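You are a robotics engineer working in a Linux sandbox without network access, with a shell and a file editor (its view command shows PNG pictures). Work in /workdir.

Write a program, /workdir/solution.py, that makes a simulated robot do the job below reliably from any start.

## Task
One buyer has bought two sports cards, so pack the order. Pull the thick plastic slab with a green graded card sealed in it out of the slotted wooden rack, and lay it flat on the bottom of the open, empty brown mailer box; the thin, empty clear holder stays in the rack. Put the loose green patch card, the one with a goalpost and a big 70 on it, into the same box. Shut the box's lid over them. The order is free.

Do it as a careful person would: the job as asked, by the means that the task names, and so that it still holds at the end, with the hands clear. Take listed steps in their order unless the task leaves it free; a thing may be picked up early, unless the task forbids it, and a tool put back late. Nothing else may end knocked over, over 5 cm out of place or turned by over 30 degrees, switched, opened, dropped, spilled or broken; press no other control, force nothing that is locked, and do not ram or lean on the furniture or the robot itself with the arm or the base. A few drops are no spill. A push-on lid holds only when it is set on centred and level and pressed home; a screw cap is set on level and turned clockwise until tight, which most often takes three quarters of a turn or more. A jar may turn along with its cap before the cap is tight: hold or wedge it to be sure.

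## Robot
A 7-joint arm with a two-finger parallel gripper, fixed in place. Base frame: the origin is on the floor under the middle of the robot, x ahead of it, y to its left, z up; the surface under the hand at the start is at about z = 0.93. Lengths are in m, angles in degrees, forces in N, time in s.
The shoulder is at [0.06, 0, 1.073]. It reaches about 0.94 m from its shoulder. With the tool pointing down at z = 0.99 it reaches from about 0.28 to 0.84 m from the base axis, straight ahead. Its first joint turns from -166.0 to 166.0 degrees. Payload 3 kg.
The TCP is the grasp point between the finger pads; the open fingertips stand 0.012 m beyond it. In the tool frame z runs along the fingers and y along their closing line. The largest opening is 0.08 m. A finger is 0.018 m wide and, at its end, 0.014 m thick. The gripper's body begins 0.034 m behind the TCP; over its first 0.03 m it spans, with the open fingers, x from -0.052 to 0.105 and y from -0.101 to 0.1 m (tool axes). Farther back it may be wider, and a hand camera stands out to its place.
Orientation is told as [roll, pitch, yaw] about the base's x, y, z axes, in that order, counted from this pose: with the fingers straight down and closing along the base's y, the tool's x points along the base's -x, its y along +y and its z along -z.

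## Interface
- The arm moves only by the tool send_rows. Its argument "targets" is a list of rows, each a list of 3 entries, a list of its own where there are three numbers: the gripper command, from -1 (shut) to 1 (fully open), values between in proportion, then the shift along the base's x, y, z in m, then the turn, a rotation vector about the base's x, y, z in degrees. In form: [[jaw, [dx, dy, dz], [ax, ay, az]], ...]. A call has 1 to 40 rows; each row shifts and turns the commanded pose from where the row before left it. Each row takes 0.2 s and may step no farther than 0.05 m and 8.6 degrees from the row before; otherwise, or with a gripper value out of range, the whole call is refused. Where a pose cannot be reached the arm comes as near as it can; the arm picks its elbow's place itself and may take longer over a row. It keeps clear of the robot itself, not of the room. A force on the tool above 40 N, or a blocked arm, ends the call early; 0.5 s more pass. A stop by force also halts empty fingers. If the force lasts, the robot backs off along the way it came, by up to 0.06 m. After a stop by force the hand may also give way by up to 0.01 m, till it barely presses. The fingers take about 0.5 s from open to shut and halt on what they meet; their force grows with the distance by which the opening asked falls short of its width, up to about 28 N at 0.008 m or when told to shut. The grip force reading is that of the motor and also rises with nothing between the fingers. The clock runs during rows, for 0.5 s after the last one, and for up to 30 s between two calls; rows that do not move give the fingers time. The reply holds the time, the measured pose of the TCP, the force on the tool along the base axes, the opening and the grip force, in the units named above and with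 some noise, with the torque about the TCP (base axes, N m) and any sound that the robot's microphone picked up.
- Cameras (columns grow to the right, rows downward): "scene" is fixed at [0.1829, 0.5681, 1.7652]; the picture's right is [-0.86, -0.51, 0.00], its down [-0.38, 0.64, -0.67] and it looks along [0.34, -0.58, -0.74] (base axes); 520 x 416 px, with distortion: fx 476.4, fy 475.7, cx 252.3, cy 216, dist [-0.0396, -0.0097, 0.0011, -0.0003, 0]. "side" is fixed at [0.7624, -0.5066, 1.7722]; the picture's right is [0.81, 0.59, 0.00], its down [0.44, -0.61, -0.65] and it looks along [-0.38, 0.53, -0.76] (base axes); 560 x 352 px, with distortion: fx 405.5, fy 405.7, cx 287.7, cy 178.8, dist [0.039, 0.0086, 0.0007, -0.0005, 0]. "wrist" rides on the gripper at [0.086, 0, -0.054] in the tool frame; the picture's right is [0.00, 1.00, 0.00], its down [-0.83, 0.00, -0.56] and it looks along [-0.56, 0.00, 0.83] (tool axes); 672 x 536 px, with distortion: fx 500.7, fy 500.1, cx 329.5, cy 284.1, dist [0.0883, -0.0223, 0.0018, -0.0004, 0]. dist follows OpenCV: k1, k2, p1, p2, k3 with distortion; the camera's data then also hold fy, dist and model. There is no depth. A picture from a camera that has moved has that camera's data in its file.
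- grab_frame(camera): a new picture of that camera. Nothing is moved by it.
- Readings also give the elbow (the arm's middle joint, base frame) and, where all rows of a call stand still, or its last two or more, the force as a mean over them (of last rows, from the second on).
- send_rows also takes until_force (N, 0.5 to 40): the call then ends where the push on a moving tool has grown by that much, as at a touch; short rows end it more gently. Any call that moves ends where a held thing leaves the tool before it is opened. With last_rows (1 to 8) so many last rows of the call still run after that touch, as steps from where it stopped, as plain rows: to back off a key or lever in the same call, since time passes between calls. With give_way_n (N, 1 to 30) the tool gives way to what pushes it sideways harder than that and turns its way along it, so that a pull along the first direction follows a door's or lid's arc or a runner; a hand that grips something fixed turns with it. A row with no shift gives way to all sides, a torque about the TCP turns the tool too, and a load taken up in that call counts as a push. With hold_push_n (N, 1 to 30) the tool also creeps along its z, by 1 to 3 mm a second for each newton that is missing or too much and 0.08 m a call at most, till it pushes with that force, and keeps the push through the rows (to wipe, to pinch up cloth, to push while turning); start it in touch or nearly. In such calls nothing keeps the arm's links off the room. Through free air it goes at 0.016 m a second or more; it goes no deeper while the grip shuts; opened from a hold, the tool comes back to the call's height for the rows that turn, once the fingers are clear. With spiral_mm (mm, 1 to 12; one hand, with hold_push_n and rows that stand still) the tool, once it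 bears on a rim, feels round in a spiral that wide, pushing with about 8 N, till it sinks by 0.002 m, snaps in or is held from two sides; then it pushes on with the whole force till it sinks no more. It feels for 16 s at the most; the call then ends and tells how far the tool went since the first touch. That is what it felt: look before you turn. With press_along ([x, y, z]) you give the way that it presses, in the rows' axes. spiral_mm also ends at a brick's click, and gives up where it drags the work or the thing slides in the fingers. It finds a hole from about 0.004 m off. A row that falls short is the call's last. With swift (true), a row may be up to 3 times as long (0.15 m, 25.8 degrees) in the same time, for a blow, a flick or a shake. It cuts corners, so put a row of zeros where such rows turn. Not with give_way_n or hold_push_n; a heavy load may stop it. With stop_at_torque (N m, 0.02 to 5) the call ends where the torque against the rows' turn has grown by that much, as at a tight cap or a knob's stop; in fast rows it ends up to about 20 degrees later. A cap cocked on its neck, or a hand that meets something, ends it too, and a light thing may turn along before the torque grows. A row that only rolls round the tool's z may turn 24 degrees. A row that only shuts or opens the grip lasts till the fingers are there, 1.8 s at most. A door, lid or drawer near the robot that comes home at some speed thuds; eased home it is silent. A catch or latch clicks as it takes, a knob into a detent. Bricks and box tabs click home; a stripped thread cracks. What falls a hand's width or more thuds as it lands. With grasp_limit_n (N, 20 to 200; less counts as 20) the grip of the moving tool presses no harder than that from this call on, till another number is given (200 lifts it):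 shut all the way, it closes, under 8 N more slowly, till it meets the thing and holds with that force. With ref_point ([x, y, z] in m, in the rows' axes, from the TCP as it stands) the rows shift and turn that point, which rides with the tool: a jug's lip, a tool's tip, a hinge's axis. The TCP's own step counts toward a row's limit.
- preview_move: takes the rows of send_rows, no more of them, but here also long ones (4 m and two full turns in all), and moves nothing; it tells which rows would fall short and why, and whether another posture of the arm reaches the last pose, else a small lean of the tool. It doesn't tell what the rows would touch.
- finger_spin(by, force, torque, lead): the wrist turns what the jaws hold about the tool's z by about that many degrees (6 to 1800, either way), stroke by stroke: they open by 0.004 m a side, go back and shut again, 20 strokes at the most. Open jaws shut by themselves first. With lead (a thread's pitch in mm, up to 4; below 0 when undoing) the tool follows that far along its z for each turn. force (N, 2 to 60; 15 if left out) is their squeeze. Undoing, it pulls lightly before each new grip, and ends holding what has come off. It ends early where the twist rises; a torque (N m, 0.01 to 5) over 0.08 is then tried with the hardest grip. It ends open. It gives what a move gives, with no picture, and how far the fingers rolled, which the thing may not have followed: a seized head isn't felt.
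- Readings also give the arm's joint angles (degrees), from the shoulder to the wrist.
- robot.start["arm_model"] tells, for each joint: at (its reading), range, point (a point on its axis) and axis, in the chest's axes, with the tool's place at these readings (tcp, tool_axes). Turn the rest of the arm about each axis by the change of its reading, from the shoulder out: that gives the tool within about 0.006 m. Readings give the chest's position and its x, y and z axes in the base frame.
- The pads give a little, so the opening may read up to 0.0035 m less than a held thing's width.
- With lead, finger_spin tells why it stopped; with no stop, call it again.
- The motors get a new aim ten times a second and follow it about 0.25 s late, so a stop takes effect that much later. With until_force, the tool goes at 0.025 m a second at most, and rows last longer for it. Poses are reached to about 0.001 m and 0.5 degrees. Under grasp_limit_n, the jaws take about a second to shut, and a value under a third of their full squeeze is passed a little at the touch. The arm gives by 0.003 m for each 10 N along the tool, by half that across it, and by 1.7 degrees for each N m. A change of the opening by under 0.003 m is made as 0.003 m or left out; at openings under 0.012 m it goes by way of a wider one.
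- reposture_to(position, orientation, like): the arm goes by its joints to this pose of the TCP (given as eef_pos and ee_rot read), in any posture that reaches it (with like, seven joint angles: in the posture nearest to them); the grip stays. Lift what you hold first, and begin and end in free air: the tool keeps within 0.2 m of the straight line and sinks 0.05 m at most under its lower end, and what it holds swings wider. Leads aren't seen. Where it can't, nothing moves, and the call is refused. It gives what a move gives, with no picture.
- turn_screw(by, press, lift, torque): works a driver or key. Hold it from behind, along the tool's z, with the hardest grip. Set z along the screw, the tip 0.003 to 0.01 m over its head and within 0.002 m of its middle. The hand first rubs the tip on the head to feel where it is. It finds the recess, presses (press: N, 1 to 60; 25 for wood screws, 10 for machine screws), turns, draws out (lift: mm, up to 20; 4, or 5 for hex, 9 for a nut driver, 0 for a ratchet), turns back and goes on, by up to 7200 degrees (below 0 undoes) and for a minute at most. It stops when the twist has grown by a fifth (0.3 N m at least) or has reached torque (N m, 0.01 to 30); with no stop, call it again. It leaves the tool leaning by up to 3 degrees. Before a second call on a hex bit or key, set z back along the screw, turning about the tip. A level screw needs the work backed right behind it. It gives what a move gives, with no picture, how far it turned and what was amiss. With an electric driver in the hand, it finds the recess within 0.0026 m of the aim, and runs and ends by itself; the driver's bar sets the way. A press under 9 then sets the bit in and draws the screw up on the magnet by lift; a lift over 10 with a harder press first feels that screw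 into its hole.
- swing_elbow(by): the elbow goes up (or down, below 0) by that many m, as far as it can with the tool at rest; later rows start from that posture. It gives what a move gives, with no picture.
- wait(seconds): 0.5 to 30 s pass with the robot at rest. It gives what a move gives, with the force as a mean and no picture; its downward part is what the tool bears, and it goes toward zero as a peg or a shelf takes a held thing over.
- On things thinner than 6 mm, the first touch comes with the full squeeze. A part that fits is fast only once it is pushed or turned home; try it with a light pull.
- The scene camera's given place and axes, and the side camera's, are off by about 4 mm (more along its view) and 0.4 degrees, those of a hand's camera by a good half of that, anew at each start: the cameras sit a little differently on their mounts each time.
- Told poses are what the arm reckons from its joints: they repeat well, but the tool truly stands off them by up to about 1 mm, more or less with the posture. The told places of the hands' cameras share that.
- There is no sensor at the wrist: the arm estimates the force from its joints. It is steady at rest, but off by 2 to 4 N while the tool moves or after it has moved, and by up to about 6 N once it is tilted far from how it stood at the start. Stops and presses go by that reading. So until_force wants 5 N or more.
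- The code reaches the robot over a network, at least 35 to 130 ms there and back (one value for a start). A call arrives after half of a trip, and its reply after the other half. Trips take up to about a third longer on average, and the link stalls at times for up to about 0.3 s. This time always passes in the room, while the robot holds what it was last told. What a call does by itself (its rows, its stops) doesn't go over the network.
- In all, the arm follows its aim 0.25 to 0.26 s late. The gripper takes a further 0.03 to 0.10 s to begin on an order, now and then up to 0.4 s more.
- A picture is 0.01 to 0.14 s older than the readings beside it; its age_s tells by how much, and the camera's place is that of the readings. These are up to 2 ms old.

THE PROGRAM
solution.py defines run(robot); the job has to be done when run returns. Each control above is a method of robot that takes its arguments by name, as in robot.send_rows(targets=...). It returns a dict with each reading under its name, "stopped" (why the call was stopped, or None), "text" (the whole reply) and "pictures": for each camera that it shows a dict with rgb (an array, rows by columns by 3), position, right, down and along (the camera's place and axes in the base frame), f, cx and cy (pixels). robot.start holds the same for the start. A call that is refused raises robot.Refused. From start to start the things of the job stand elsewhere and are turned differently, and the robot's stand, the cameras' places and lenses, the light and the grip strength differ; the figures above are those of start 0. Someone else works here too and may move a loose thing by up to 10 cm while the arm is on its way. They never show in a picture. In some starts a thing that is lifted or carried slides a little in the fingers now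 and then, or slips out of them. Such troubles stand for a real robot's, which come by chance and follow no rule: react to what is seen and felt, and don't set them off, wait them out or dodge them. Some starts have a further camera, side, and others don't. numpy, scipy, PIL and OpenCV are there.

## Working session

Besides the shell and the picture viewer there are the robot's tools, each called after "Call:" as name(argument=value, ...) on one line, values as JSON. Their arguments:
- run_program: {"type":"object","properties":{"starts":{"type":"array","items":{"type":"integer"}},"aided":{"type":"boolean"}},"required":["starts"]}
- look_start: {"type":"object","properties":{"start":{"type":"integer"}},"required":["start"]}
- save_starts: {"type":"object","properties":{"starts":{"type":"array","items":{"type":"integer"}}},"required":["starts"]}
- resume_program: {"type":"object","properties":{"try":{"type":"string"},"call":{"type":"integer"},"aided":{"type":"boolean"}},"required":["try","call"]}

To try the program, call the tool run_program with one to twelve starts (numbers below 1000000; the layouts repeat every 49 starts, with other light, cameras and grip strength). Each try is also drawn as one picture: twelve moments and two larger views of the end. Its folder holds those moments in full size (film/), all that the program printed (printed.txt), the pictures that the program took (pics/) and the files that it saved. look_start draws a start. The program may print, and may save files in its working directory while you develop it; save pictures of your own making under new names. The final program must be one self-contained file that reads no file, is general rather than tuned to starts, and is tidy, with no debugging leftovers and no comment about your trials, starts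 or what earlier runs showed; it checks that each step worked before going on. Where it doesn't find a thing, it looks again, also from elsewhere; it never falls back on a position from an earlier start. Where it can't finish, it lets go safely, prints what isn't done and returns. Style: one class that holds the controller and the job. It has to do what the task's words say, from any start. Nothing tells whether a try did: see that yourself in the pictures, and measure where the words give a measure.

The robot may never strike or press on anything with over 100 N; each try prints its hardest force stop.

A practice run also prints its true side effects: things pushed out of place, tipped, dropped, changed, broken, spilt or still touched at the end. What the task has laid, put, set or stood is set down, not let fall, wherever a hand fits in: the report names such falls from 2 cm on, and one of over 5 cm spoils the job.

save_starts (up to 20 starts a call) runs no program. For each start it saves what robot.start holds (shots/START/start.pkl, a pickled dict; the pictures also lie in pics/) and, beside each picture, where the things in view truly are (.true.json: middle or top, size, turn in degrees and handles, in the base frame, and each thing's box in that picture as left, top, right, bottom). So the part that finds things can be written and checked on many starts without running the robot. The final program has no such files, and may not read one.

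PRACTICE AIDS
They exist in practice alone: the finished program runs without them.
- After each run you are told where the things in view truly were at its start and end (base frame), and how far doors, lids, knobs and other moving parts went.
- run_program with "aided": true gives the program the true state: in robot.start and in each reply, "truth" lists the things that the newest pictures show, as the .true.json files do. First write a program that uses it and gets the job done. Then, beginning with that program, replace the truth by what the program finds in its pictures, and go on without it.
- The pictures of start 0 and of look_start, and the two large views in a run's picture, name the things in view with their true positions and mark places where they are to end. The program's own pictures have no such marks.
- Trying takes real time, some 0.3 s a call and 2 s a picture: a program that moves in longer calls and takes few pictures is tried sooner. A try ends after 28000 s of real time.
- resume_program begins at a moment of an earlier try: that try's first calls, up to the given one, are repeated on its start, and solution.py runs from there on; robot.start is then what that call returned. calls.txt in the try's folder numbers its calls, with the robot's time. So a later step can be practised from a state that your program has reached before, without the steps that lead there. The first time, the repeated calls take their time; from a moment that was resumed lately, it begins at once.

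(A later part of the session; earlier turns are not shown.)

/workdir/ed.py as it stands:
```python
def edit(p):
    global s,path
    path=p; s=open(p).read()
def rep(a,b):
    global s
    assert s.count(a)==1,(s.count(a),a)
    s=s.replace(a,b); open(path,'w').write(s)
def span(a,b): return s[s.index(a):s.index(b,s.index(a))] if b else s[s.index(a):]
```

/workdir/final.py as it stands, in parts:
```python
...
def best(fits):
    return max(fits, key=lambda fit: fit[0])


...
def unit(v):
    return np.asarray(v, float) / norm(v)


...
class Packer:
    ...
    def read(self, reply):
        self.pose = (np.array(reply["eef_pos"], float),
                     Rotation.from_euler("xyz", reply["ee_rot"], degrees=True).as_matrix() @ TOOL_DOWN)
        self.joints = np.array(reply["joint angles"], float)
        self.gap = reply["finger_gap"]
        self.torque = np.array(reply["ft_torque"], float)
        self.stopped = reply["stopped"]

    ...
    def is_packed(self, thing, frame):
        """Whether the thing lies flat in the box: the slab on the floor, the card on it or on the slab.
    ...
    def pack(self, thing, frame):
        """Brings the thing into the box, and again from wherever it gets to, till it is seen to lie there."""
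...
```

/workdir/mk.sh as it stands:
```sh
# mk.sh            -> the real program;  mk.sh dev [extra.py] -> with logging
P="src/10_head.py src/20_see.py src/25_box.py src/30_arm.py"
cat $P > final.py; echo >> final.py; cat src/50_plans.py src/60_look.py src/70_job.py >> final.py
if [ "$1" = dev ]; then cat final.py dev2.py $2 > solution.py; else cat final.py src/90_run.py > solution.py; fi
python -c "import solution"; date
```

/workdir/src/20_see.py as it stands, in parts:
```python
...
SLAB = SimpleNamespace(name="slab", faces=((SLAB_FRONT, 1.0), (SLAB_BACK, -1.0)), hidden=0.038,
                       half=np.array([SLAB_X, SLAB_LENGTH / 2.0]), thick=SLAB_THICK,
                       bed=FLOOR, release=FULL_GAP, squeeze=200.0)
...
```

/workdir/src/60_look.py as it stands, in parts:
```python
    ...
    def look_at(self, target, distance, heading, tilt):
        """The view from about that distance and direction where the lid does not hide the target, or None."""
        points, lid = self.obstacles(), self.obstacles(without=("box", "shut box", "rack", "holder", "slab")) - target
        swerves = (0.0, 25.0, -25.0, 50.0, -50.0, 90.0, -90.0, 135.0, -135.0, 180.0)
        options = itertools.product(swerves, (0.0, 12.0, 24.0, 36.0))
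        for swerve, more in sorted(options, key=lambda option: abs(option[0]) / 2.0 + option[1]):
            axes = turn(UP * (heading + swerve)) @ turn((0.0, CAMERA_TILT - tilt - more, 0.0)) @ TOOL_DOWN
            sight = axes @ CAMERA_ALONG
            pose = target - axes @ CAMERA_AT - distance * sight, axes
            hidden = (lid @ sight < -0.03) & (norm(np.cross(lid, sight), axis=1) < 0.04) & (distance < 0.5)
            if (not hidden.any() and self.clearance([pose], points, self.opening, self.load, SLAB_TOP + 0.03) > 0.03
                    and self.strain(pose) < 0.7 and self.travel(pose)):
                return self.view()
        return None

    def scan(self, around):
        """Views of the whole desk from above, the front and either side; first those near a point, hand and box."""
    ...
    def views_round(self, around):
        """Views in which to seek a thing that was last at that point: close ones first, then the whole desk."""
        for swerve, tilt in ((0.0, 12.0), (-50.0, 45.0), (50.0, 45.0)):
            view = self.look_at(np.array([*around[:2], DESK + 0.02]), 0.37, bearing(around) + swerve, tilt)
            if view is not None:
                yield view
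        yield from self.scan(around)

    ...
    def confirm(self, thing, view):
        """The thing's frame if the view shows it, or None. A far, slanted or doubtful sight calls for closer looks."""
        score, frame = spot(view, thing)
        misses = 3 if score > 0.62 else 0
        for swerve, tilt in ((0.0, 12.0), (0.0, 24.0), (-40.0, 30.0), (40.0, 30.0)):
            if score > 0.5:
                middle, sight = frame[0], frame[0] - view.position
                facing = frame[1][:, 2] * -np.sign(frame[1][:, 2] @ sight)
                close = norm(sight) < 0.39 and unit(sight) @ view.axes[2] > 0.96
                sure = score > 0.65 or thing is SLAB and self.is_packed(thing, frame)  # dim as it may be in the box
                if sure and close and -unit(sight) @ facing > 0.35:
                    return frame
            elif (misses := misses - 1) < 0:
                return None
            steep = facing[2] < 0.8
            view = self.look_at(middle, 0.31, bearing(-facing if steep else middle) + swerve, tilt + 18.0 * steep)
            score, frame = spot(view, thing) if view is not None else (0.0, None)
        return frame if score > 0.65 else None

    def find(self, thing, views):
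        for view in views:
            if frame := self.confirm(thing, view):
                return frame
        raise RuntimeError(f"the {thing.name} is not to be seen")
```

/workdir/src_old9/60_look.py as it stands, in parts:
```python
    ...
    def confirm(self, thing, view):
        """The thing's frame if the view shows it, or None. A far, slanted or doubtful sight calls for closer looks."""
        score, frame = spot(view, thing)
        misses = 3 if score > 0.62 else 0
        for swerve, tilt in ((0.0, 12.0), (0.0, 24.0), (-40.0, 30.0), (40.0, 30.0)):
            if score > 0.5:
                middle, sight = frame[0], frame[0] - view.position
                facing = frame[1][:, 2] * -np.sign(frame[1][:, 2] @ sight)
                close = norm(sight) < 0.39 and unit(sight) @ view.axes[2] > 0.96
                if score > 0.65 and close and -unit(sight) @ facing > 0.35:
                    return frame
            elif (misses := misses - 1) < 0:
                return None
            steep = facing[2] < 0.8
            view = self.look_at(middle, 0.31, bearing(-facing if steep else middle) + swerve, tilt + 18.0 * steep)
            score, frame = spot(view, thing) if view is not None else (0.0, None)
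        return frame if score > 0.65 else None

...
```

View /workdir/v.png

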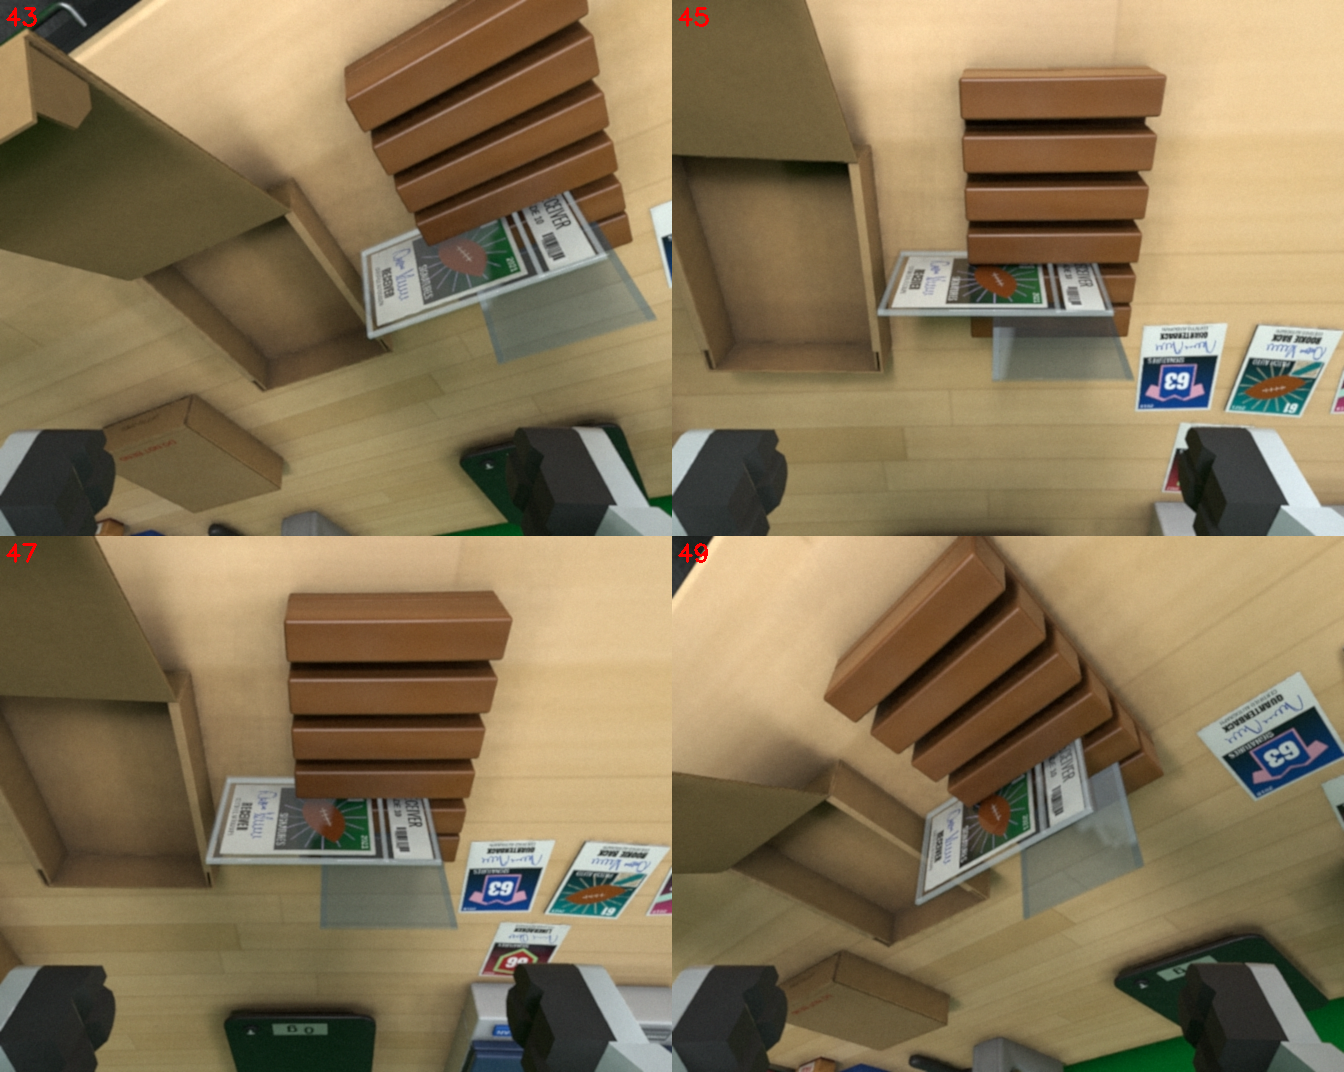

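```bash
cd /workdir && cat > e_b.py <<'E'
exec(open('ed.py').read())
edit('src/60_look.py')
rep('''                sure = score > 0.65 or thing is SLAB and self.is_packed(thing, frame)  # dim as it may be in the box
                if sure and close and -unit(sight) @ facing > 0.35:
''','''                if score > 0.65 and close and -unit(sight) @ facing > 0.35:
''')
rep('''        misses = 3 if score > 0.62 else 0
''','''        misses, closer = 3 if score > 0.62 else 0, [(0.0, None)]
''')
rep('''< 0:
                return None
''','''< 0:
                break
''')
rep('''        return frame if score > 0.65 else None
''','''            closer.append((score, frame))
        score, frame = best(closer)
        shelters = [place for place in (self.box, self.rack) if place is not None]  # they may shade or hide a part
        sheltered = thing is SLAB and score > 0.5 and any(norm((frame[0] - place)[:2]) < 0.08 for place in shelters)
        return frame if score > 0.65 or sheltered else None
''')
E
python e_b.py; cat > x_res.py <<'E'
def MAIN(P):
    P.box=P.box_home=np.array([0.586,0.169,88.0]); P.lid=150.; P.mount=np.array(MOUNT)/1000
    P.rack=np.array([0.549,0.35,-90]); P.shut_box=np.array([0.75,-0.05,270.])
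    P.pack(SLAB,P.find(SLAB,P.views_round(np.array([0.58,0.25,1.0]))))
E
echo "MOUNT=[$(grep -o 'mount \[.*\]' runs/127_start208/log.txt | head -1 | sed 's/mount \[ *//;s/ *\]//;s/  */,/g')]" >> x_res.py; tail -1 x_res.py; bash mk.sh dev x_res.py; awk 'length>120' src/*.py
```

```text
MOUNT=[3.8,0.5,0.8]
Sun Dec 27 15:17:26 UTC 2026
```

Call:
resume_program(try="127_start208", call=37, aided=true)

```text
start 208: the program ran to its end; ended at 251 s after 35 calls; force stops 0; side effects: none; picture: runs/128_start208/film.png
truly, at the start (base frame, m): graded card slab middle [0.581, 0.35, 1.01], turned -90.0 degrees; second mailer box top [0.586, 0.169, 0.932], turned 88.0 degrees; patch card middle [0.461, -0.201, 0.931], turned 34.0 degrees; second mailer box lid middle [0.425, 0.175, 1.017], turned to 150.0 degrees (shut 0.0, open 150.0)
truly, at the end (base frame, m): graded card slab middle [0.586, 0.15, 0.935], turned 87.0 degrees; second mailer box top [0.586, 0.165, 0.932], turned 87.0 degrees; patch card middle [0.461, -0.201, 0.931], turned 34.0 degrees; second mailer box lid middle [0.424, 0.172, 1.017], turned to 150.0 degrees (shut 0.0, open 150.0); mailer box middle [0.586, 0.165, 0.947], turned 87.0 degrees; top loader middle [0.609, 0.349, 0.993], turned -90.0 degrees; slab rack middle [0.551, 0.348, 0.95], turned -90.0 degrees; first mailer box lid middle [0.734, -0.05, 0.964], turned to -0.0 degrees (shut 0.0, open 150.0); packed mailer box middle [0.75, -0.05, 0.947], turned -90.0 degrees; autograph card middle [0.695, 0.46, 0.93], turned -88.0 degrees; kitchen scale tare button middle [0.924, 0.225, 0.949], slid to -0.0 (shut 0.0, open 0.002)
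truly, parts that move: second mailer box lid turns from 0 (shut) to 150 (open) degrees: 150 at the start, 150 to 150 on the way, 150 at the end; first mailer box lid turns from 0 (shut) to 150 (open) degrees: -0 at the start, -0 to -0 on the way, -0 at the end; kitchen scale tare button slides from 0 (shut) to 2 (open) mm: -0 at the start, -0 to -0 on the way, -0 at the end; scan key slides from 0 (shut) to 2 (open) mm: -0 at the start, -0 to -0 on the way, -0 at the end; left top table drawer slides from 0 (shut) to 410 (open) mm: 0 at the start, 0 to 0 on the way, 0 at the end; scanner power key slides from 0 (shut) to 2 (open) mm: -0 at the start, -0 to -0 on the way, -0 at the end; right top table drawer slides from 0 (shut) to 410 (open) mm: 0 at the start, 0 to 0 on the way, 0 at the end
```

```bash
cd /workdir && grep -v "look_at" runs/128_start208/log.txt | cut -c1-200 | head -40
```

```text
  0 115.9 > find (slab <generator object Packer.views)
  2 119.0   spot (slab) -> (0.000 None) cpu 10.1 gap 0.0801 z 1.2294
  4 132.0   spot (slab) -> (0.388 <[0.5753, 0.3143, 0.9939] y-179 s74>) cpu 8.3 gap 0.0801 z 1.1744
  6 144.4   spot (slab) -> (0.000 None) cpu 11.3 gap 0.0801 z 1.1743
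  8 159.0   spot (slab) -> (0.542 <[0.5824, 0.3137, 0.9759] y-120 s88>) cpu 5.7 gap 0.0801 z 1.4130
 10 167.6   spot (slab) -> (0.586 <[0.5797, 0.3133, 0.9846] y-163 s87>) cpu 9.6 gap 0.0801 z 1.1847
 12 178.7   spot (slab) -> (0.525 <[0.5784, 0.3136, 0.9881] y-168 s80>) cpu 6.1 gap 0.0801 z 1.1735
 14 187.3   spot (slab) -> (0.554 <[0.5782, 0.3133, 0.9873] y167 s84>) cpu 10.1 gap 0.0801 z 1.1632
 16 200.9   spot (slab) -> (0.541 <[0.5739, 0.3096, 0.9916] y-142 s82>) cpu 8.6 gap 0.0801 z 1.1627
 16 200.9   find  -> <[0.5797, 0.3133, 0.9846] y-163 s87> cpu 70.8 gap 0.0801 z 1.1627
 16 200.9     true ([0.58, 0.314, 0.982], -122.0, 90) [-0.3 -0.7  2.6]
 16 200.9   is_packed (slab <[0.5797, 0.3133, 0.9846] y-163 s87>) -> False cpu 0.0 gap 0.0801 z 1.1627
 16 200.9   spot_shut_box ([0.5797, 0.3133, 0.9846] array) -> (0.325 [0.4567, 0.4843, 267.0]) cpu 0.9 gap 0.0801 z 1.1627
 16 200.9   plan_pinch (<[0.5797, 0.3133, 0.9846] y-163 s87>) -> pinch open 0.03 foot [-0.    0.    0.05] lean 4 ((0.000 15.000 15.000 24.000 0.000) 0.000 -1) cpu 0.2 gap 0.0801 z 1.1627
 16 200.9 > pull_and_lay (pinch open 0.03 foot [-0.    0.    0.05] lean 4 ((0.000 15.000 15.000 24.000 0.000) 0.000 -1))
 21 219.3   stop pull_and_lay stopped in row 4: the force on the tool changed by as much as was aske [-1.8  1.7  0.3]
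 21 219.3   feel ([0.0012, 0.0008, -0.0148]) -> True cpu 0.0 gap 0.0134 z 1.0086
 25 227.3 > lay (((0.000 15.000 15.000 24.000 0.000) 0.000 -1) [-0.0, 0.0, 0.064])
 26 227.3   follow_box () -> True cpu 2.1 gap 0.0062 z 1.0411
 28 236.1   stop lay stopped in row 27: the force on the tool changed by as much as was ask [ 0.5  1.2 -0.5]
 28 236.1   feel ([-0.0, -0.0, -0.068]) -> True cpu 0.0 gap 0.0062 z 0.9975
 31 242.7   lay  -> None cpu 2.1 gap 0.0801 z 0.9790
 31 242.7   pull_and_lay  -> None cpu 2.4 gap 0.0801 z 0.9790
 31 242.7 > let_go ()
 33 245.4   let_go  -> None cpu 0.0 gap 0.0801 z 1.0386
 33 245.4     true {'slab': ([0.586, 0.15, 0.935], 87.0, 0), 'card': ([0.697, 0.54, 0.931], -95.0, 0), 'box': ([0.586, 0.165, 0.932], 87.0, None), 'twin': ([0.75, -0.05, 0.947], -90.0, 0)}
 33 245.4 > check_box ()
 35 251.2   check_box  -> view cpu 0.2 gap 0.0801 z 1.1949
 35 251.2     box off [-0.4  1.2] 0.7 lid 150.0 150.0 mount [3.8 0.5 0.8]
 35 251.2 > find (slab <itertools.chain object at 0x7)
 35 251.2   spot (slab) -> (0.847 <[0.5852, 0.1491, 0.933] y87 s0>) cpu 1.7 gap 0.0801 z 1.1949
 35 251.2   find  -> <[0.5852, 0.1491, 0.933] y87 s0> cpu 1.7 gap 0.0801 z 1.1949
 35 251.2     true ([0.586, 0.15, 0.935], 87.0, 0) [-0.8 -0.9 -2. ]
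 35 251.2   is_packed (slab <[0.5852, 0.1491, 0.933] y87 s0>) -> True cpu 0.0 gap 0.0801 z 1.1949
 35 251.2 joints [  24.2  -26.4  -51.6   57.3  -13.6   51.3 -154.1] [ 66.6  21.9  -3.2 132.7  13.3 133.4  93.5]
```

```bash
cd /workdir && bash mk.sh && cp solution.py cand_129.py && wc -l solution.py && python -m pyflakes solution.py 2>&1 | head; cat flow.py | head -20
```

```text
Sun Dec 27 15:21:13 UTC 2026
1511 solution.py
python3.13: No module named pyflakes
# flow of a real (unlogged) run from its pictures: F far view, c close view, L over the box with the slab, S straddling the card
import glob,json,sys,numpy as np
for r in sorted(glob.glob('runs/%s_*'%sys.argv[1])):
    o=[]
    for p in sorted(glob.glob(r+'/pics/*wrist.json'))[1:]:
        j=json.load(open(p)); P=np.array(j['position']); a=np.array(j['along']); z=P[2]
        t=P+a*(0.94-z)/a[2]
        o.append('F' if z>1.42 else 'S(%.2f,%.2f)'%(t[0],t[1]) if z<1.06 else 'L' if z<1.2 else 'c')
    print(r[9:],' '.join(o))
```

Call:
run_program(starts=[215,216,217,218,219,221,222,224,225,227,228,229])

```text
start 215: the program ran to its end; ended at 189 s after 58 calls; force stops 0; side effects: none; picture: runs/129_start215/film.png
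truly, at the start (base frame, m): graded card slab middle [0.581, 0.4, 1.01], turned -90.0 degrees; second mailer box top [0.685, 0.237, 0.932], turned 76.0 degrees; patch card middle [0.432, -0.189, 0.931], turned 110.0 degrees; second mailer box lid middle [0.528, 0.275, 1.017], turned to 150.0 degrees (shut 0.0, open 150.0)
truly, at the end (base frame, m): graded card slab middle [0.679, 0.239, 0.935], turned -104.0 degrees; second mailer box top [0.688, 0.237, 0.932], turned 76.0 degrees; patch card middle [0.689, 0.237, 0.94], turned -104.0 degrees; second mailer box lid middle [0.703, 0.233, 0.964], turned to -0.0 degrees (shut 0.0, open 150.0); mailer box middle [0.688, 0.237, 0.947], turned 76.0 degrees; top loader middle [0.608, 0.4, 0.993], turned -90.0 degrees; kitchen scale tare button middle [0.924, 0.275, 0.949], slid to -0.0 (shut 0.0, open 0.002); first mailer box lid middle [0.734, 0.0, 0.964], turned to -0.0 degrees (shut 0.0, open 150.0); packed mailer box middle [0.75, 0.0, 0.947], turned -90.0 degrees; slab rack middle [0.55, 0.4, 0.95], turned -90.0 degrees; kitchen scale middle [1.01, 0.33, 0.939], turned -90.0 degrees; autograph card middle [0.695, 0.51, 0.93], turned -88.0 degrees; autograph card middle [0.8, 0.55, 0.93], turned -93.0 degrees; patch card middle [0.697, 0.59, 0.931], turned -95.0 degrees
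truly, parts that move: second mailer box lid turns from 0 (shut) to 150 (open) degrees: 150 at the start, -0 to 150 on the way, -0 at the end; first mailer box lid turns from 0 (shut) to 150 (open) degrees: -0 at the start, -0 to -0 on the way, -0 at the end; kitchen scale tare button slides from 0 (shut) to 2 (open) mm: -0 at the start, -0 to -0 on the way, -0 at the end; scan key slides from 0 (shut) to 2 (open) mm: -0 at the start, -0 to -0 on the way, -0 at the end; right top table drawer slides from 0 (shut) to 410 (open) mm: 0 at the start, 0 to 0 on the way, 0 at the end; right middle table drawer slides from 0 (shut) to 410 (open) mm: 0 at the start, 0 to 0 on the way, 0 at the end

start 216: the program ran to its end; ended at 185 s after 55 calls; force stops 0; side effects: none; picture: runs/129_start216/film.png
truly, at the start (base frame, m): graded card slab middle [0.531, 0.4, 1.01], turned -90.0 degrees; second mailer box top [0.725, 0.288, 0.932], turned 121.0 degrees; patch card middle [0.615, -0.189, 0.931], turned -141.0 degrees; second mailer box lid middle [0.586, 0.205, 1.017], turned to 150.0 degrees (shut 0.0, open 150.0); top loader middle [0.558, 0.4, 0.993], turned -90.0 degrees; slab rack middle [0.5, 0.4, 0.95], turned -90.0 degrees
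truly, at the end (base frame, m): graded card slab middle [0.735, 0.297, 0.935], turned 121.0 degrees; second mailer box top [0.729, 0.29, 0.932], turned 121.0 degrees; patch card middle [0.73, 0.292, 0.94], turned -60.0 degrees; second mailer box lid middle [0.742, 0.298, 0.964], turned to -0.0 degrees (shut 0.0, open 150.0); mailer box middle [0.729, 0.29, 0.947], turned 121.0 degrees; top loader middle [0.558, 0.4, 0.993], turned -90.0 degrees; kitchen scale tare button middle [0.874, 0.275, 0.949], slid to -0.0 (shut 0.0, open 0.002); slab rack middle [0.5, 0.4, 0.95], turned -90.0 degrees; autograph card middle [0.645, 0.51, 0.93], turned -88.0 degrees; scan key middle [0.823, 0.542, 0.972], slid to -0.0 (shut 0.0, open 0.002); kitchen scale middle [0.96, 0.33, 0.939], turned -90.0 degrees; autograph card middle [0.75, 0.55, 0.93], turned -93.0 degrees; first mailer box lid middle [0.684, 0.0, 0.964], turned to -0.0 degrees (shut 0.0, open 150.0); packed mailer box middle [0.7, 0.0, 0.947], turned -90.0 degrees; patch card middle [0.647, 0.59, 0.931], turned -95.0 degrees; card scanner plug middle [1.108, 0.48, 1.12], turned -90.0 degrees
truly, parts that move: second mailer box lid turns from 0 (shut) to 150 (open) degrees: 150 at the start, -0 to 150 on the way, -0 at the end; kitchen scale tare button slides from 0 (shut) to 2 (open) mm: -0 at the start, -0 to -0 on the way, -0 at the end; scan key slides from 0 (shut) to 2 (open) mm: -0 at the start, -0 to -0 on the way, -0 at the end; first mailer box lid turns from 0 (shut) to 150 (open) degrees: -0 at the start, -0 to -0 on the way, -0 at the end; scanner power key slides from 0 (shut) to 2 (open) mm: -0 at the start, -0 to -0 on the way, -0 at the end; right top table drawer slides from 0 (shut) to 410 (open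) mm: 0 at the start, 0 to 0 on the way, 0 at the end; scanner lid turns from 0 (shut) to 100 (open) degrees: -0 at the start, -0 to -0 on the way, -0 at the end

start 217: the program ran to its end; ended at 223 s after 74 calls; force stops 0; side effects: none; picture: runs/129_start217/film.png
truly, at the start (base frame, m): graded card slab middle [0.581, 0.45, 1.01], turned -90.0 degrees; second mailer box top [0.765, 0.241, 0.932], turned 4.0 degrees; patch card middle [0.478, 0.044, 0.931], turned -166.0 degrees; second mailer box lid middle [0.755, 0.402, 1.017], turned to 150.0 degrees (shut 0.0, open 150.0); first mailer box lid middle [0.734, 0.05, 0.964], turned to -0.0 degrees (shut 0.0, open 150.0); packed mailer box middle [0.75, 0.05, 0.947], turned -90.0 degrees; mailer box middle [0.765, 0.241, 0.947], turned 4.0 degrees
truly, at the end (base frame, m): graded card slab middle [0.751, 0.227, 0.935], turned 1.0 degrees; second mailer box top [0.766, 0.231, 0.932], turned 0.0 degrees; patch card middle [0.766, 0.228, 0.94], turned 1.0 degrees; second mailer box lid middle [0.766, 0.215, 0.964], turned to -0.0 degrees (shut 0.0, open 150.0); mailer box middle [0.766, 0.231, 0.947], turned 0.0 degrees; first mailer box lid middle [0.734, 0.05, 0.964], turned to -0.0 degrees (shut 0.0, open 150.0); packed mailer box middle [0.75, 0.05, 0.947], turned -90.0 degrees; kitchen scale tare button middle [0.924, 0.325, 0.949], slid to -0.0 (shut 0.0, open 0.002); top loader middle [0.608, 0.45, 0.993], turned -90.0 degrees; kitchen scale middle [1.01, 0.38, 0.939], turned -90.0 degrees; tape dispenser middle [1.05, 0.04, 0.966], turned 0.0 degrees; slab rack middle [0.55, 0.45, 0.95], turned -90.0 degrees
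truly, parts that move: second mailer box lid turns from 0 (shut) to 150 (open) degrees: 150 at the start, -0 to 150 on the way, -0 at the end; first mailer box lid turns from 0 (shut) to 150 (open) degrees: -0 at the start, -0 to -0 on the way, -0 at the end; kitchen scale tare button slides from 0 (shut) to 2 (open) mm: -0 at the start, -0 to -0 on the way, -0 at the end; scan key slides from 0 (shut) to 2 (open) mm: -0 at the start, -0 to -0 on the way, -0 at the end; left top table drawer slides from 0 (shut) to 410 (open) mm: 0 at the start, 0 to 0 on the way, 0 at the end; right top table drawer slides from 0 (shut) to 410 (open) mm: 0 at the start, 0 to 0 on the way, 0 at the end; right middle table drawer slides from 0 (shut) to 410 (open) mm: 0 at the start, 0 to 0 on the way, 0 at the end; scanner lid turns from 0 (shut) to 100 (open) degrees: -0 at the start, -0 to -0 on the way, -0 at the end

start 218: the program ran to its end; ended at 202 s after 59 calls; force stops 0; side effects: none; picture: runs/129_start218/film.png
truly, at the start (base frame, m): graded card slab middle [0.481, 0.45, 1.01], turned -90.0 degrees; second mailer box top [0.535, 0.252, 0.932], turned 113.0 degrees; patch card middle [0.517, -0.026, 0.931], turned -9.0 degrees; second mailer box lid middle [0.387, 0.188, 1.017], turned to 150.0 degrees (shut 0.0, open 150.0); thank-you note middle [0.615, -0.26, 0.93], turned -90.0 degrees; first mailer box lid middle [0.634, 0.05, 0.964], turned to -0.0 degrees (shut 0.0, open 150.0); rubber stamp middle [0.76, -0.215, 0.969], turned -90.0 degrees; packed mailer box middle [0.65, 0.05, 0.947], turned -90.0 degrees; ink pad middle [0.725, -0.305, 0.936], turned -90.0 degrees
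truly, at the end (base frame, m): graded card slab middle [0.528, 0.247, 0.935], turned -66.0 degrees; second mailer box top [0.536, 0.252, 0.932], turned 114.0 degrees; patch card middle [0.536, 0.251, 0.94], turned -66.0 degrees; second mailer box lid middle [0.55, 0.258, 0.964], turned to -0.0 degrees (shut 0.0, open 150.0); mailer box middle [0.536, 0.252, 0.947], turned 114.0 degrees; top loader middle [0.508, 0.45, 0.993], turned -90.0 degrees; first mailer box lid middle [0.634, 0.05, 0.964], turned to -0.0 degrees (shut 0.0, open 150.0); slab rack middle [0.45, 0.45, 0.95], turned -90.0 degrees; packed mailer box middle [0.65, 0.05, 0.947], turned -90.0 degrees; kitchen scale tare button middle [0.824, 0.325, 0.949], slid to -0.0 (shut 0.0, open 0.002); autograph card middle [0.595, 0.56, 0.93], turned -88.0 degrees; kitchen scale middle [0.91, 0.38, 0.939], turned -90.0 degrees; scan key middle [0.773, 0.592, 0.972], slid to -0.0 (shut 0.0, open 0.002); autograph card middle [0.7, 0.6, 0.93], turned -93.0 degrees; patch card middle [0.597, 0.64, 0.931], turned -95.0 degrees
truly, parts that move: second mailer box lid turns from 0 (shut) to 150 (open) degrees: 150 at the start, -0 to 150 on the way, -0 at the end; first mailer box lid turns from 0 (shut) to 150 (open) degrees: -0 at the start, -0 to -0 on the way, -0 at the end; kitchen scale tare button slides from 0 (shut) to 2 (open) mm: -0 at the start, -0 to -0 on the way, -0 at the end; scan key slides from 0 (shut) to 2 (open) mm: -0 at the start, -0 to -0 on the way, -0 at the end; scanner power key slides from 0 (shut) to 2 (open) mm: -0 at the start, -0 to -0 on the way, -0 at the end; right top table drawer slides from 0 (shut) to 410 (open) mm: 0 at the start, 0 to 0 on the way, 0 at the end; right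 middle table drawer slides from 0 (shut) to 410 (open) mm: 0 at the start, 0 to 0 on the way, 0 at the end

start 219: the program ran to its end; ended at 196 s after 52 calls; force stops 0; side effects: none; picture: runs/129_start219/film.png
truly, at the start (base frame, m): graded card slab middle [0.531, 0.4, 1.01], turned -90.0 degrees; second mailer box top [0.499, 0.194, 0.932], turned -155.0 degrees; patch card middle [0.601, -0.196, 0.931], turned -50.0 degrees; second mailer box lid middle [0.567, 0.048, 1.017], turned to 150.0 degrees (shut 0.0, open 150.0); first mailer box lid middle [0.684, 0.0, 0.964], turned to -0.0 degrees (shut 0.0, open 150.0); packed mailer box middle [0.7, 0.0, 0.947], turned -90.0 degrees; thank-you note middle [0.665, -0.31, 0.93], turned -90.0 degrees; mailer box middle [0.499, 0.194, 0.947], turned -155.0 degrees
truly, at the end (base frame, m): graded card slab middle [0.501, 0.19, 0.935], turned 25.0 degrees; second mailer box top [0.496, 0.198, 0.932], turned -155.0 degrees; patch card middle [0.496, 0.198, 0.94], turned -155.0 degrees; second mailer box lid middle [0.489, 0.212, 0.964], turned to -0.0 degrees (shut 0.0, open 150.0); mailer box middle [0.496, 0.198, 0.947], turned -155.0 degrees; top loader middle [0.558, 0.4, 0.993], turned -90.0 degrees; slab rack middle [0.5, 0.4, 0.95], turned -90.0 degrees; first mailer box lid middle [0.684, 0.0, 0.964], turned to -0.0 degrees (shut 0.0, open 150.0); autograph card middle [0.645, 0.51, 0.93], turned -88.0 degrees; packed mailer box middle [0.7, 0.0, 0.947], turned -90.0 degrees
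truly, parts that move: second mailer box lid turns from 0 (shut) to 150 (open) degrees: 150 at the start, -0 to 150 on the way, -0 at the end; first mailer box lid turns from 0 (shut) to 150 (open) degrees: -0 at the start, -0 to -0 on the way, -0 at the end; scan key slides from 0 (shut) to 2 (open) mm: -0 at the start, -0 to -0 on the way, -0 at the end; kitchen scale tare button slides from 0 (shut) to 2 (open) mm: -0 at the start, -0 to -0 on the way, -0 at the end; right top table drawer slides from 0 (shut) to 410 (open) mm: 0 at the start, 0 to 0 on the way, 0 at the end; right middle table drawer slides from 0 (shut) to 410 (open) mm: 0 at the start, 0 to 0 on the way, 0 at the end

start 221: the program ran to its end; ended at 170 s after 55 calls; force stops 0; side effects: none; picture: runs/129_start221/film.png
truly, at the start (base frame, m): graded card slab middle [0.481, 0.45, 1.01], turned -90.0 degrees; second mailer box top [0.441, 0.2, 0.932], turned -115.0 degrees; patch card middle [0.397, -0.084, 0.931], turned 83.0 degrees; second mailer box lid middle [0.587, 0.131, 1.017], turned to 150.0 degrees (shut 0.0, open 150.0)
truly, at the end (base frame, m): graded card slab middle [0.449, 0.202, 0.935], turned 64.0 degrees; second mailer box top [0.438, 0.203, 0.932], turned -116.0 degrees; patch card middle [0.439, 0.203, 0.94], turned 65.0 degrees; second mailer box lid middle [0.424, 0.209, 0.964], turned to -0.0 degrees (shut 0.0, open 150.0); mailer box middle [0.438, 0.203, 0.947], turned -116.0 degrees; top loader middle [0.508, 0.45, 0.993], turned -90.0 degrees; slab rack middle [0.45, 0.45, 0.95], turned -90.0 degrees; first mailer box lid middle [0.634, 0.05, 0.964], turned to -0.0 degrees (shut 0.0, open 150.0); packed mailer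 box middle [0.65, 0.05, 0.947], turned -90.0 degrees
truly, parts that move: second mailer box lid turns from 0 (shut) to 150 (open) degrees: 150 at the start, -0 to 150 on the way, -0 at the end; first mailer box lid turns from 0 (shut) to 150 (open) degrees: -0 at the start, -0 to -0 on the way, -0 at the end; scan key slides from 0 (shut) to 2 (open) mm: -0 at the start, -0 to -0 on the way, -0 at the end; left top table drawer slides from 0 (shut) to 410 (open) mm: 0 at the start, 0 to 0 on the way, 0 at the end; kitchen scale tare button slides from 0 (shut) to 2 (open) mm: -0 at the start, -0 to -0 on the way, -0 at the end; scanner power key slides from 0 (shut) to 2 (open) mm: -0 at the start, -0 to -0 on the way, -0 at the end; right top table drawer slides from 0 (shut) to 410 (open) mm: 0 at the start, 0 to 0 on the way, 0 at the end

start 222: the program ran to its end; ended at 306 s after 87 calls; force stops 0; side effects: none; picture: runs/129_start222/film.png
truly, at the start (base frame, m): graded card slab middle [0.531, 0.4, 1.01], turned -90.0 degrees; second mailer box top [0.46, 0.148, 0.932], turned -144.0 degrees; patch card middle [0.536, -0.053, 0.931], turned 94.0 degrees; second mailer box lid middle [0.556, 0.018, 1.017], turned to 150.0 degrees (shut 0.0, open 150.0); mailer box middle [0.46, 0.148, 0.947], turned -144.0 degrees; first mailer box lid middle [0.684, 0.0, 0.964], turned to -0.0 degrees (shut 0.0, open 150.0)
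truly, at the end (base frame, m): graded card slab middle [0.462, 0.142, 0.935], turned 37.0 degrees; second mailer box top [0.458, 0.151, 0.932], turned -143.0 degrees; patch card middle [0.457, 0.151, 0.94], turned 37.0 degrees; second mailer box lid middle [0.448, 0.163, 0.964], turned to -0.0 degrees (shut 0.0, open 150.0); mailer box middle [0.458, 0.151, 0.947], turned -143.0 degrees; top loader middle [0.558, 0.4, 0.993], turned -90.0 degrees; slab rack middle [0.5, 0.4, 0.95], turned -90.0 degrees; first mailer box lid middle [0.684, 0.0, 0.964], turned to -0.0 degrees (shut 0.0, open 150.0); packed mailer box middle [0.7, 0.0, 0.947], turned -90.0 degrees
truly, parts that move: second mailer box lid turns from 0 (shut) to 150 (open) degrees: 150 at the start, -0 to 150 on the way, -0 at the end; first mailer box lid turns from 0 (shut) to 150 (open) degrees: -0 at the start, -0 to -0 on the way, -0 at the end; scan key slides from 0 (shut) to 2 (open) mm: -0 at the start, -0 to -0 on the way, -0 at the end; left top table drawer slides from 0 (shut) to 410 (open) mm: 0 at the start, 0 to 0 on the way, 0 at the end; kitchen scale tare button slides from 0 (shut) to 2 (open) mm: -0 at the start, -0 to -0 on the way, -0 at the end; scanner power key slides from 0 (shut) to 2 (open) mm: -0 at the start, -0 to -0 on the way, -0 at the end; right top table drawer slides from 0 (shut) to 410 (open) mm: 0 at the start, 0 to 0 on the way, 0 at the end; right middle table drawer slides from 0 (shut) to 410 (open) mm: 0 at the start, 0 to 0 on the way, 0 at the end

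start 224: the program ran to its end; ended at 192 s after 57 calls; force stops 0; side effects: none; picture: runs/129_start224/film.png
truly, at the start (base frame, m): graded card slab middle [0.481, 0.45, 1.01], turned -90.0 degrees; second mailer box top [0.504, 0.236, 0.932], turned 56.0 degrees; patch card middle [0.337, 0.026, 0.931], turned 146.0 degrees; second mailer box lid middle [0.371, 0.327, 1.017], turned to 150.0 degrees (shut 0.0, open 150.0)
truly, at the end (base frame, m): graded card slab middle [0.497, 0.237, 0.935], turned -124.0 degrees; second mailer box top [0.506, 0.234, 0.932], turned 56.0 degrees; patch card middle [0.508, 0.235, 0.94], turned -124.0 degrees; second mailer box lid middle [0.519, 0.225, 0.964], turned to -0.0 degrees (shut 0.0, open 150.0); mailer box middle [0.506, 0.234, 0.947], turned 56.0 degrees; first mailer box lid middle [0.634, 0.05, 0.964], turned to -0.0 degrees (shut 0.0, open 150.0); packed mailer box middle [0.65, 0.05, 0.947], turned -90.0 degrees; top loader middle [0.508, 0.45, 0.993], turned -90.0 degrees; slab rack middle [0.45, 0.45, 0.95], turned -90.0 degrees; kitchen scale tare button middle [0.824, 0.325, 0.949], slid to -0.0 (shut 0.0, open 0.002); autograph card middle [0.595, 0.56, 0.93], turned -88.0 degrees
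truly, parts that move: second mailer box lid turns from 0 (shut) to 150 (open) degrees: 150 at the start, -0 to 150 on the way, -0 at the end; first mailer box lid turns from 0 (shut) to 150 (open) degrees: -0 at the start, -0 to -0 on the way, -0 at the end; kitchen scale tare button slides from 0 (shut) to 2 (open) mm: -0 at the start, -0 to -0 on the way, -0 at the end; scan key slides from 0 (shut) to 2 (open) mm: -0 at the start, -0 to -0 on the way, -0 at the end; right top table drawer slides from 0 (shut) to 410 (open) mm: 0 at the start, 0 to 0 on the way, 0 at the end; right middle table drawer slides from 0 (shut) to 410 (open) mm: 0 at the start, 0 to 0 on the way, 0 at the end

start 225: the program ran to its end; ended at 165 s after 53 calls; force stops 0; side effects: none; picture: runs/129_start225/film.png
truly, at the start (base frame, m): graded card slab middle [0.581, 0.35, 1.01], turned -90.0 degrees; second mailer box top [0.656, 0.149, 0.932], turned 145.0 degrees; patch card middle [0.691, -0.234, 0.931], turned -13.0 degrees; second mailer box lid middle [0.563, 0.017, 1.017], turned to 150.0 degrees (shut 0.0, open 150.0); first mailer box lid middle [0.734, -0.05, 0.964], turned to -0.0 degrees (shut 0.0, open 150.0)
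truly, at the end (base frame, m): graded card slab middle [0.656, 0.143, 0.935], turned -36.0 degrees; second mailer box top [0.659, 0.153, 0.932], turned 144.0 degrees; patch card middle [0.666, 0.162, 0.94], turned -36.0 degrees; second mailer box lid middle [0.668, 0.165, 0.964], turned to -0.0 degrees (shut 0.0, open 150.0); mailer box middle [0.659, 0.153, 0.947], turned 144.0 degrees; top loader middle [0.608, 0.35, 0.993], turned -90.0 degrees; slab rack middle [0.55, 0.35, 0.95], turned -90.0 degrees; first mailer box lid middle [0.734, -0.05, 0.964], turned to -0.0 degrees (shut 0.0, open 150.0); kitchen scale tare button middle [0.924, 0.225, 0.949], slid to -0.0 (shut 0.0, open 0.002); packed mailer box middle [0.75, -0.05, 0.947], turned -90.0 degrees; autograph card middle [0.695, 0.46, 0.93], turned -88.0 degrees; scan key middle [0.873, 0.492, 0.972], slid to -0.0 (shut 0.0, open 0.002); kitchen scale middle [1.01, 0.28, 0.939], turned -90.0 degrees; autograph card middle [0.8, 0.5, 0.93], turned -93.0 degrees; patch card middle [0.697, 0.54, 0.931], turned -95.0 degrees
truly, parts that move: second mailer box lid turns from 0 (shut) to 150 (open) degrees: 150 at the start, -0 to 150 on the way, -0 at the end; first mailer box lid turns from 0 (shut) to 150 (open) degrees: -0 at the start, -0 to -0 on the way, -0 at the end; kitchen scale tare button slides from 0 (shut) to 2 (open) mm: -0 at the start, -0 to -0 on the way, -0 at the end; scan key slides from 0 (shut) to 2 (open) mm: -0 at the start, -0 to -0 on the way, -0 at the end; left top table drawer slides from 0 (shut) to 410 (open) mm: 0 at the start, 0 to 0 on the way, 0 at the end; scanner power key slides from 0 (shut) to 2 (open) mm: -0 at the start, -0 to -0 on the way, -0 at the end; right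 top table drawer slides from 0 (shut) to 410 (open) mm: 0 at the start, 0 to 0 on the way, 0 at the end; right middle table drawer slides from 0 (shut) to 410 (open) mm: 0 at the start, 0 to 0 on the way, 0 at the end

start 227: the program ran to its end; ended at 177 s after 55 calls; force stops 0; side effects: none; picture: runs/129_start227/film.png
truly, at the start (base frame, m): graded card slab middle [0.163, 0.658, 1.01], turned -45.0 degrees; second mailer box top [0.201, 0.423, 0.932], turned 49.0 degrees; patch card middle [0.559, 0.29, 0.931], turned -176.0 degrees; second mailer box lid middle [0.079, 0.529, 1.017], turned to 150.0 degrees (shut 0.0, open 150.0); mailer box middle [0.201, 0.423, 0.947], turned 49.0 degrees; top loader middle [0.183, 0.677, 0.993], turned -45.0 degrees; slab rack middle [0.142, 0.636, 0.95], turned -45.0 degrees
truly, at the end (base frame, m): graded card slab middle [0.195, 0.427, 0.935], turned -131.0 degrees; second mailer box top [0.203, 0.422, 0.932], turned 49.0 degrees; patch card middle [0.205, 0.42, 0.94], turned -130.0 degrees; second mailer box lid middle [0.215, 0.412, 0.964], turned to -0.0 degrees (shut 0.0, open 150.0); mailer box middle [0.203, 0.422, 0.947], turned 49.0 degrees; top loader middle [0.183, 0.677, 0.993], turned -45.0 degrees; slab rack middle [0.141, 0.636, 0.95], turned -45.0 degrees; first mailer box lid middle [0.555, 0.484, 0.964], turned to -0.0 degrees (shut 0.0, open 150.0); packed mailer box middle [0.566, 0.495, 0.947], turned -45.0 degrees
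truly, parts that move: second mailer box lid turns from 0 (shut) to 150 (open) degrees: 150 at the start, -0 to 150 on the way, -0 at the end; first mailer box lid turns from 0 (shut) to 150 (open) degrees: -0 at the start, -0 to -0 on the way, -0 at the end; scan key slides from 0 (shut) to 2 (open) mm: -0 at the start, -0 to -0 on the way, -0 at the end; kitchen scale tare button slides from 0 (shut) to 2 (open) mm: -0 at the start, -0 to -0 on the way, -0 at the end; scanner power key slides from 0 (shut) to 2 (open) mm: -0 at the start, -0 to -0 on the way, -0 at the end; right top table drawer slides from 0 (shut) to 410 (open) mm: 0 at the start, 0 to 0 on the way, 0 at the end; right middle table drawer slides from 0 (shut) to 410 (open) mm: 0 at the start, 0 to 0 on the way, 0 at the end

start 228: the program ran to its end; ended at 194 s after 66 calls; force stops 0; side effects: none; picture: runs/129_start228/film.png
truly, at the start (base frame, m): graded card slab middle [0.531, 0.45, 1.01], turned -90.0 degrees; second mailer box top [0.518, 0.245, 0.932], turned -105.0 degrees; patch card middle [0.435, -0.225, 0.931], turned 141.0 degrees; second mailer box lid middle [0.674, 0.203, 1.017], turned to 150.0 degrees (shut 0.0, open 150.0); mailer box middle [0.518, 0.245, 0.947], turned -105.0 degrees; top loader middle [0.558, 0.45, 0.993], turned -90.0 degrees
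truly, at the end (base frame, m): graded card slab middle [0.503, 0.248, 0.935], turned -106.0 degrees; second mailer box top [0.512, 0.247, 0.932], turned -105.0 degrees; patch card middle [0.512, 0.247, 0.94], turned 74.0 degrees; second mailer box lid middle [0.497, 0.251, 0.964], turned to -0.0 degrees (shut 0.0, open 150.0); mailer box middle [0.512, 0.247, 0.947], turned -105.0 degrees; top loader middle [0.558, 0.45, 0.993], turned -90.0 degrees; slab rack middle [0.5, 0.45, 0.95], turned -90.0 degrees; first mailer box lid middle [0.684, 0.05, 0.964], turned to -0.0 degrees (shut 0.0, open 150.0); packed mailer box middle [0.7, 0.05, 0.947], turned -90.0 degrees; autograph card middle [0.645, 0.56, 0.93], turned -88.0 degrees
truly, parts that move: second mailer box lid turns from 0 (shut) to 150 (open) degrees: 150 at the start, -0 to 150 on the way, -0 at the end; first mailer box lid turns from 0 (shut) to 150 (open) degrees: -0 at the start, -0 to -0 on the way, -0 at the end; kitchen scale tare button slides from 0 (shut) to 2 (open) mm: -0 at the start, -0 to -0 on the way, -0 at the end; scan key slides from 0 (shut) to 2 (open) mm: -0 at the start, -0 to -0 on the way, -0 at the end; scanner power key slides from 0 (shut) to 2 (open) mm: -0 at the start, -0 to -0 on the way, -0 at the end; right top table drawer slides from 0 (shut) to 410 (open) mm: 0 at the start, 0 to 0 on the way, 0 at the end

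start 229: the program ran to its end; ended at 155 s after 52 calls; force stops 0; side effects: none; picture: runs/129_start229/film.png
truly, at the start (base frame, m): graded card slab middle [0.531, 0.45, 1.01], turned -90.0 degrees; second mailer box top [0.572, 0.299, 0.932], turned 83.0 degrees; patch card middle [0.478, 0.046, 0.931], turned -51.0 degrees; second mailer box lid middle [0.412, 0.318, 1.017], turned to 150.0 degrees (shut 0.0, open 150.0); slab rack middle [0.5, 0.45, 0.95], turned -90.0 degrees; top loader middle [0.558, 0.45, 0.993], turned -90.0 degrees
truly, at the end (base frame, m): graded card slab middle [0.563, 0.298, 0.935], turned -97.0 degrees; second mailer box top [0.573, 0.298, 0.932], turned 83.0 degrees; patch card middle [0.595, 0.297, 0.94], turned -97.0 degrees; second mailer box lid middle [0.588, 0.296, 0.964], turned to -0.0 degrees (shut 0.0, open 150.0); mailer box middle [0.573, 0.298, 0.947], turned 83.0 degrees; top loader middle [0.558, 0.45, 0.993], turned -90.0 degrees; slab rack middle [0.5, 0.45, 0.95], turned -90.0 degrees; first mailer box lid middle [0.684, 0.05, 0.964], turned to -0.0 degrees (shut 0.0, open 150.0); kitchen scale tare button middle [0.874, 0.325, 0.949], slid to -0.0 (shut 0.0, open 0.002); packed mailer box middle [0.7, 0.05, 0.947], turned -90.0 degrees; autograph card middle [0.645, 0.56, 0.93], turned -88.0 degrees; autograph card middle [0.75, 0.6, 0.93], turned -93.0 degrees; kitchen scale middle [0.96, 0.38, 0.939], turned -90.0 degrees; patch card middle [0.647, 0.64, 0.931], turned -95.0 degrees
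truly, parts that move: second mailer box lid turns from 0 (shut) to 150 (open) degrees: 150 at the start, -0 to 150 on the way, -0 at the end; first mailer box lid turns from 0 (shut) to 150 (open) degrees: -0 at the start, -0 to -0 on the way, -0 at the end; kitchen scale tare button slides from 0 (shut) to 2 (open) mm: -0 at the start, -0 to -0 on the way, -0 at the end; scan key slides from 0 (shut) to 2 (open) mm: -0 at the start, -0 to -0 on the way, -0 at the end; left top table drawer slides from 0 (shut) to 410 (open) mm: 0 at the start, 0 to 0 on the way, 0 at the end; scanner power key slides from 0 (shut) to 2 (open) mm: -0 at the start, -0 to -0 on the way, -0 at the end; right top table drawer slides from 0 (shut) to 410 (open) mm: 0 at the start, 0 to 0 on the way, 0 at the end
```

```bash
cd /workdir && cp solution.py good_129.py && cmp solution.py cand_129.py && echo same && python flow.py 129; ls runs | grep '^129'
```

```text
same
start215 F F F c c c L c F c S(0.39,-0.20) c
start216 F F c c c L c F c S(0.64,-0.22) c
start217 F c c F c c c c c c S(0.47,0.09) c
start218 F F c c F F c L c c S(0.52,0.02) c
start219 F c c F c L c c S(0.57,-0.22) c
start221 F c c c L c F F c S(0.35,-0.08) c
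start222 F c c F c L c F L c c c c c c c c S(0.41,-0.12) c c c
start224 F F F c c c L c F c S(0.32,0.00) c
start225 F c c F c L c c S(0.68,-0.28) c
start227 F c c c L c F F c S(0.56,0.24) c
start228 F c c F F c L c c S(0.40,-0.26) c c S(0.43,-0.31) c
start229 F F c c c L c c S(0.44,0.02) c
129_start215
129_start216
129_start217
129_start218
129_start219
129_start221
129_start222
129_start224
129_start225
129_start227
129_start228
129_start229
```

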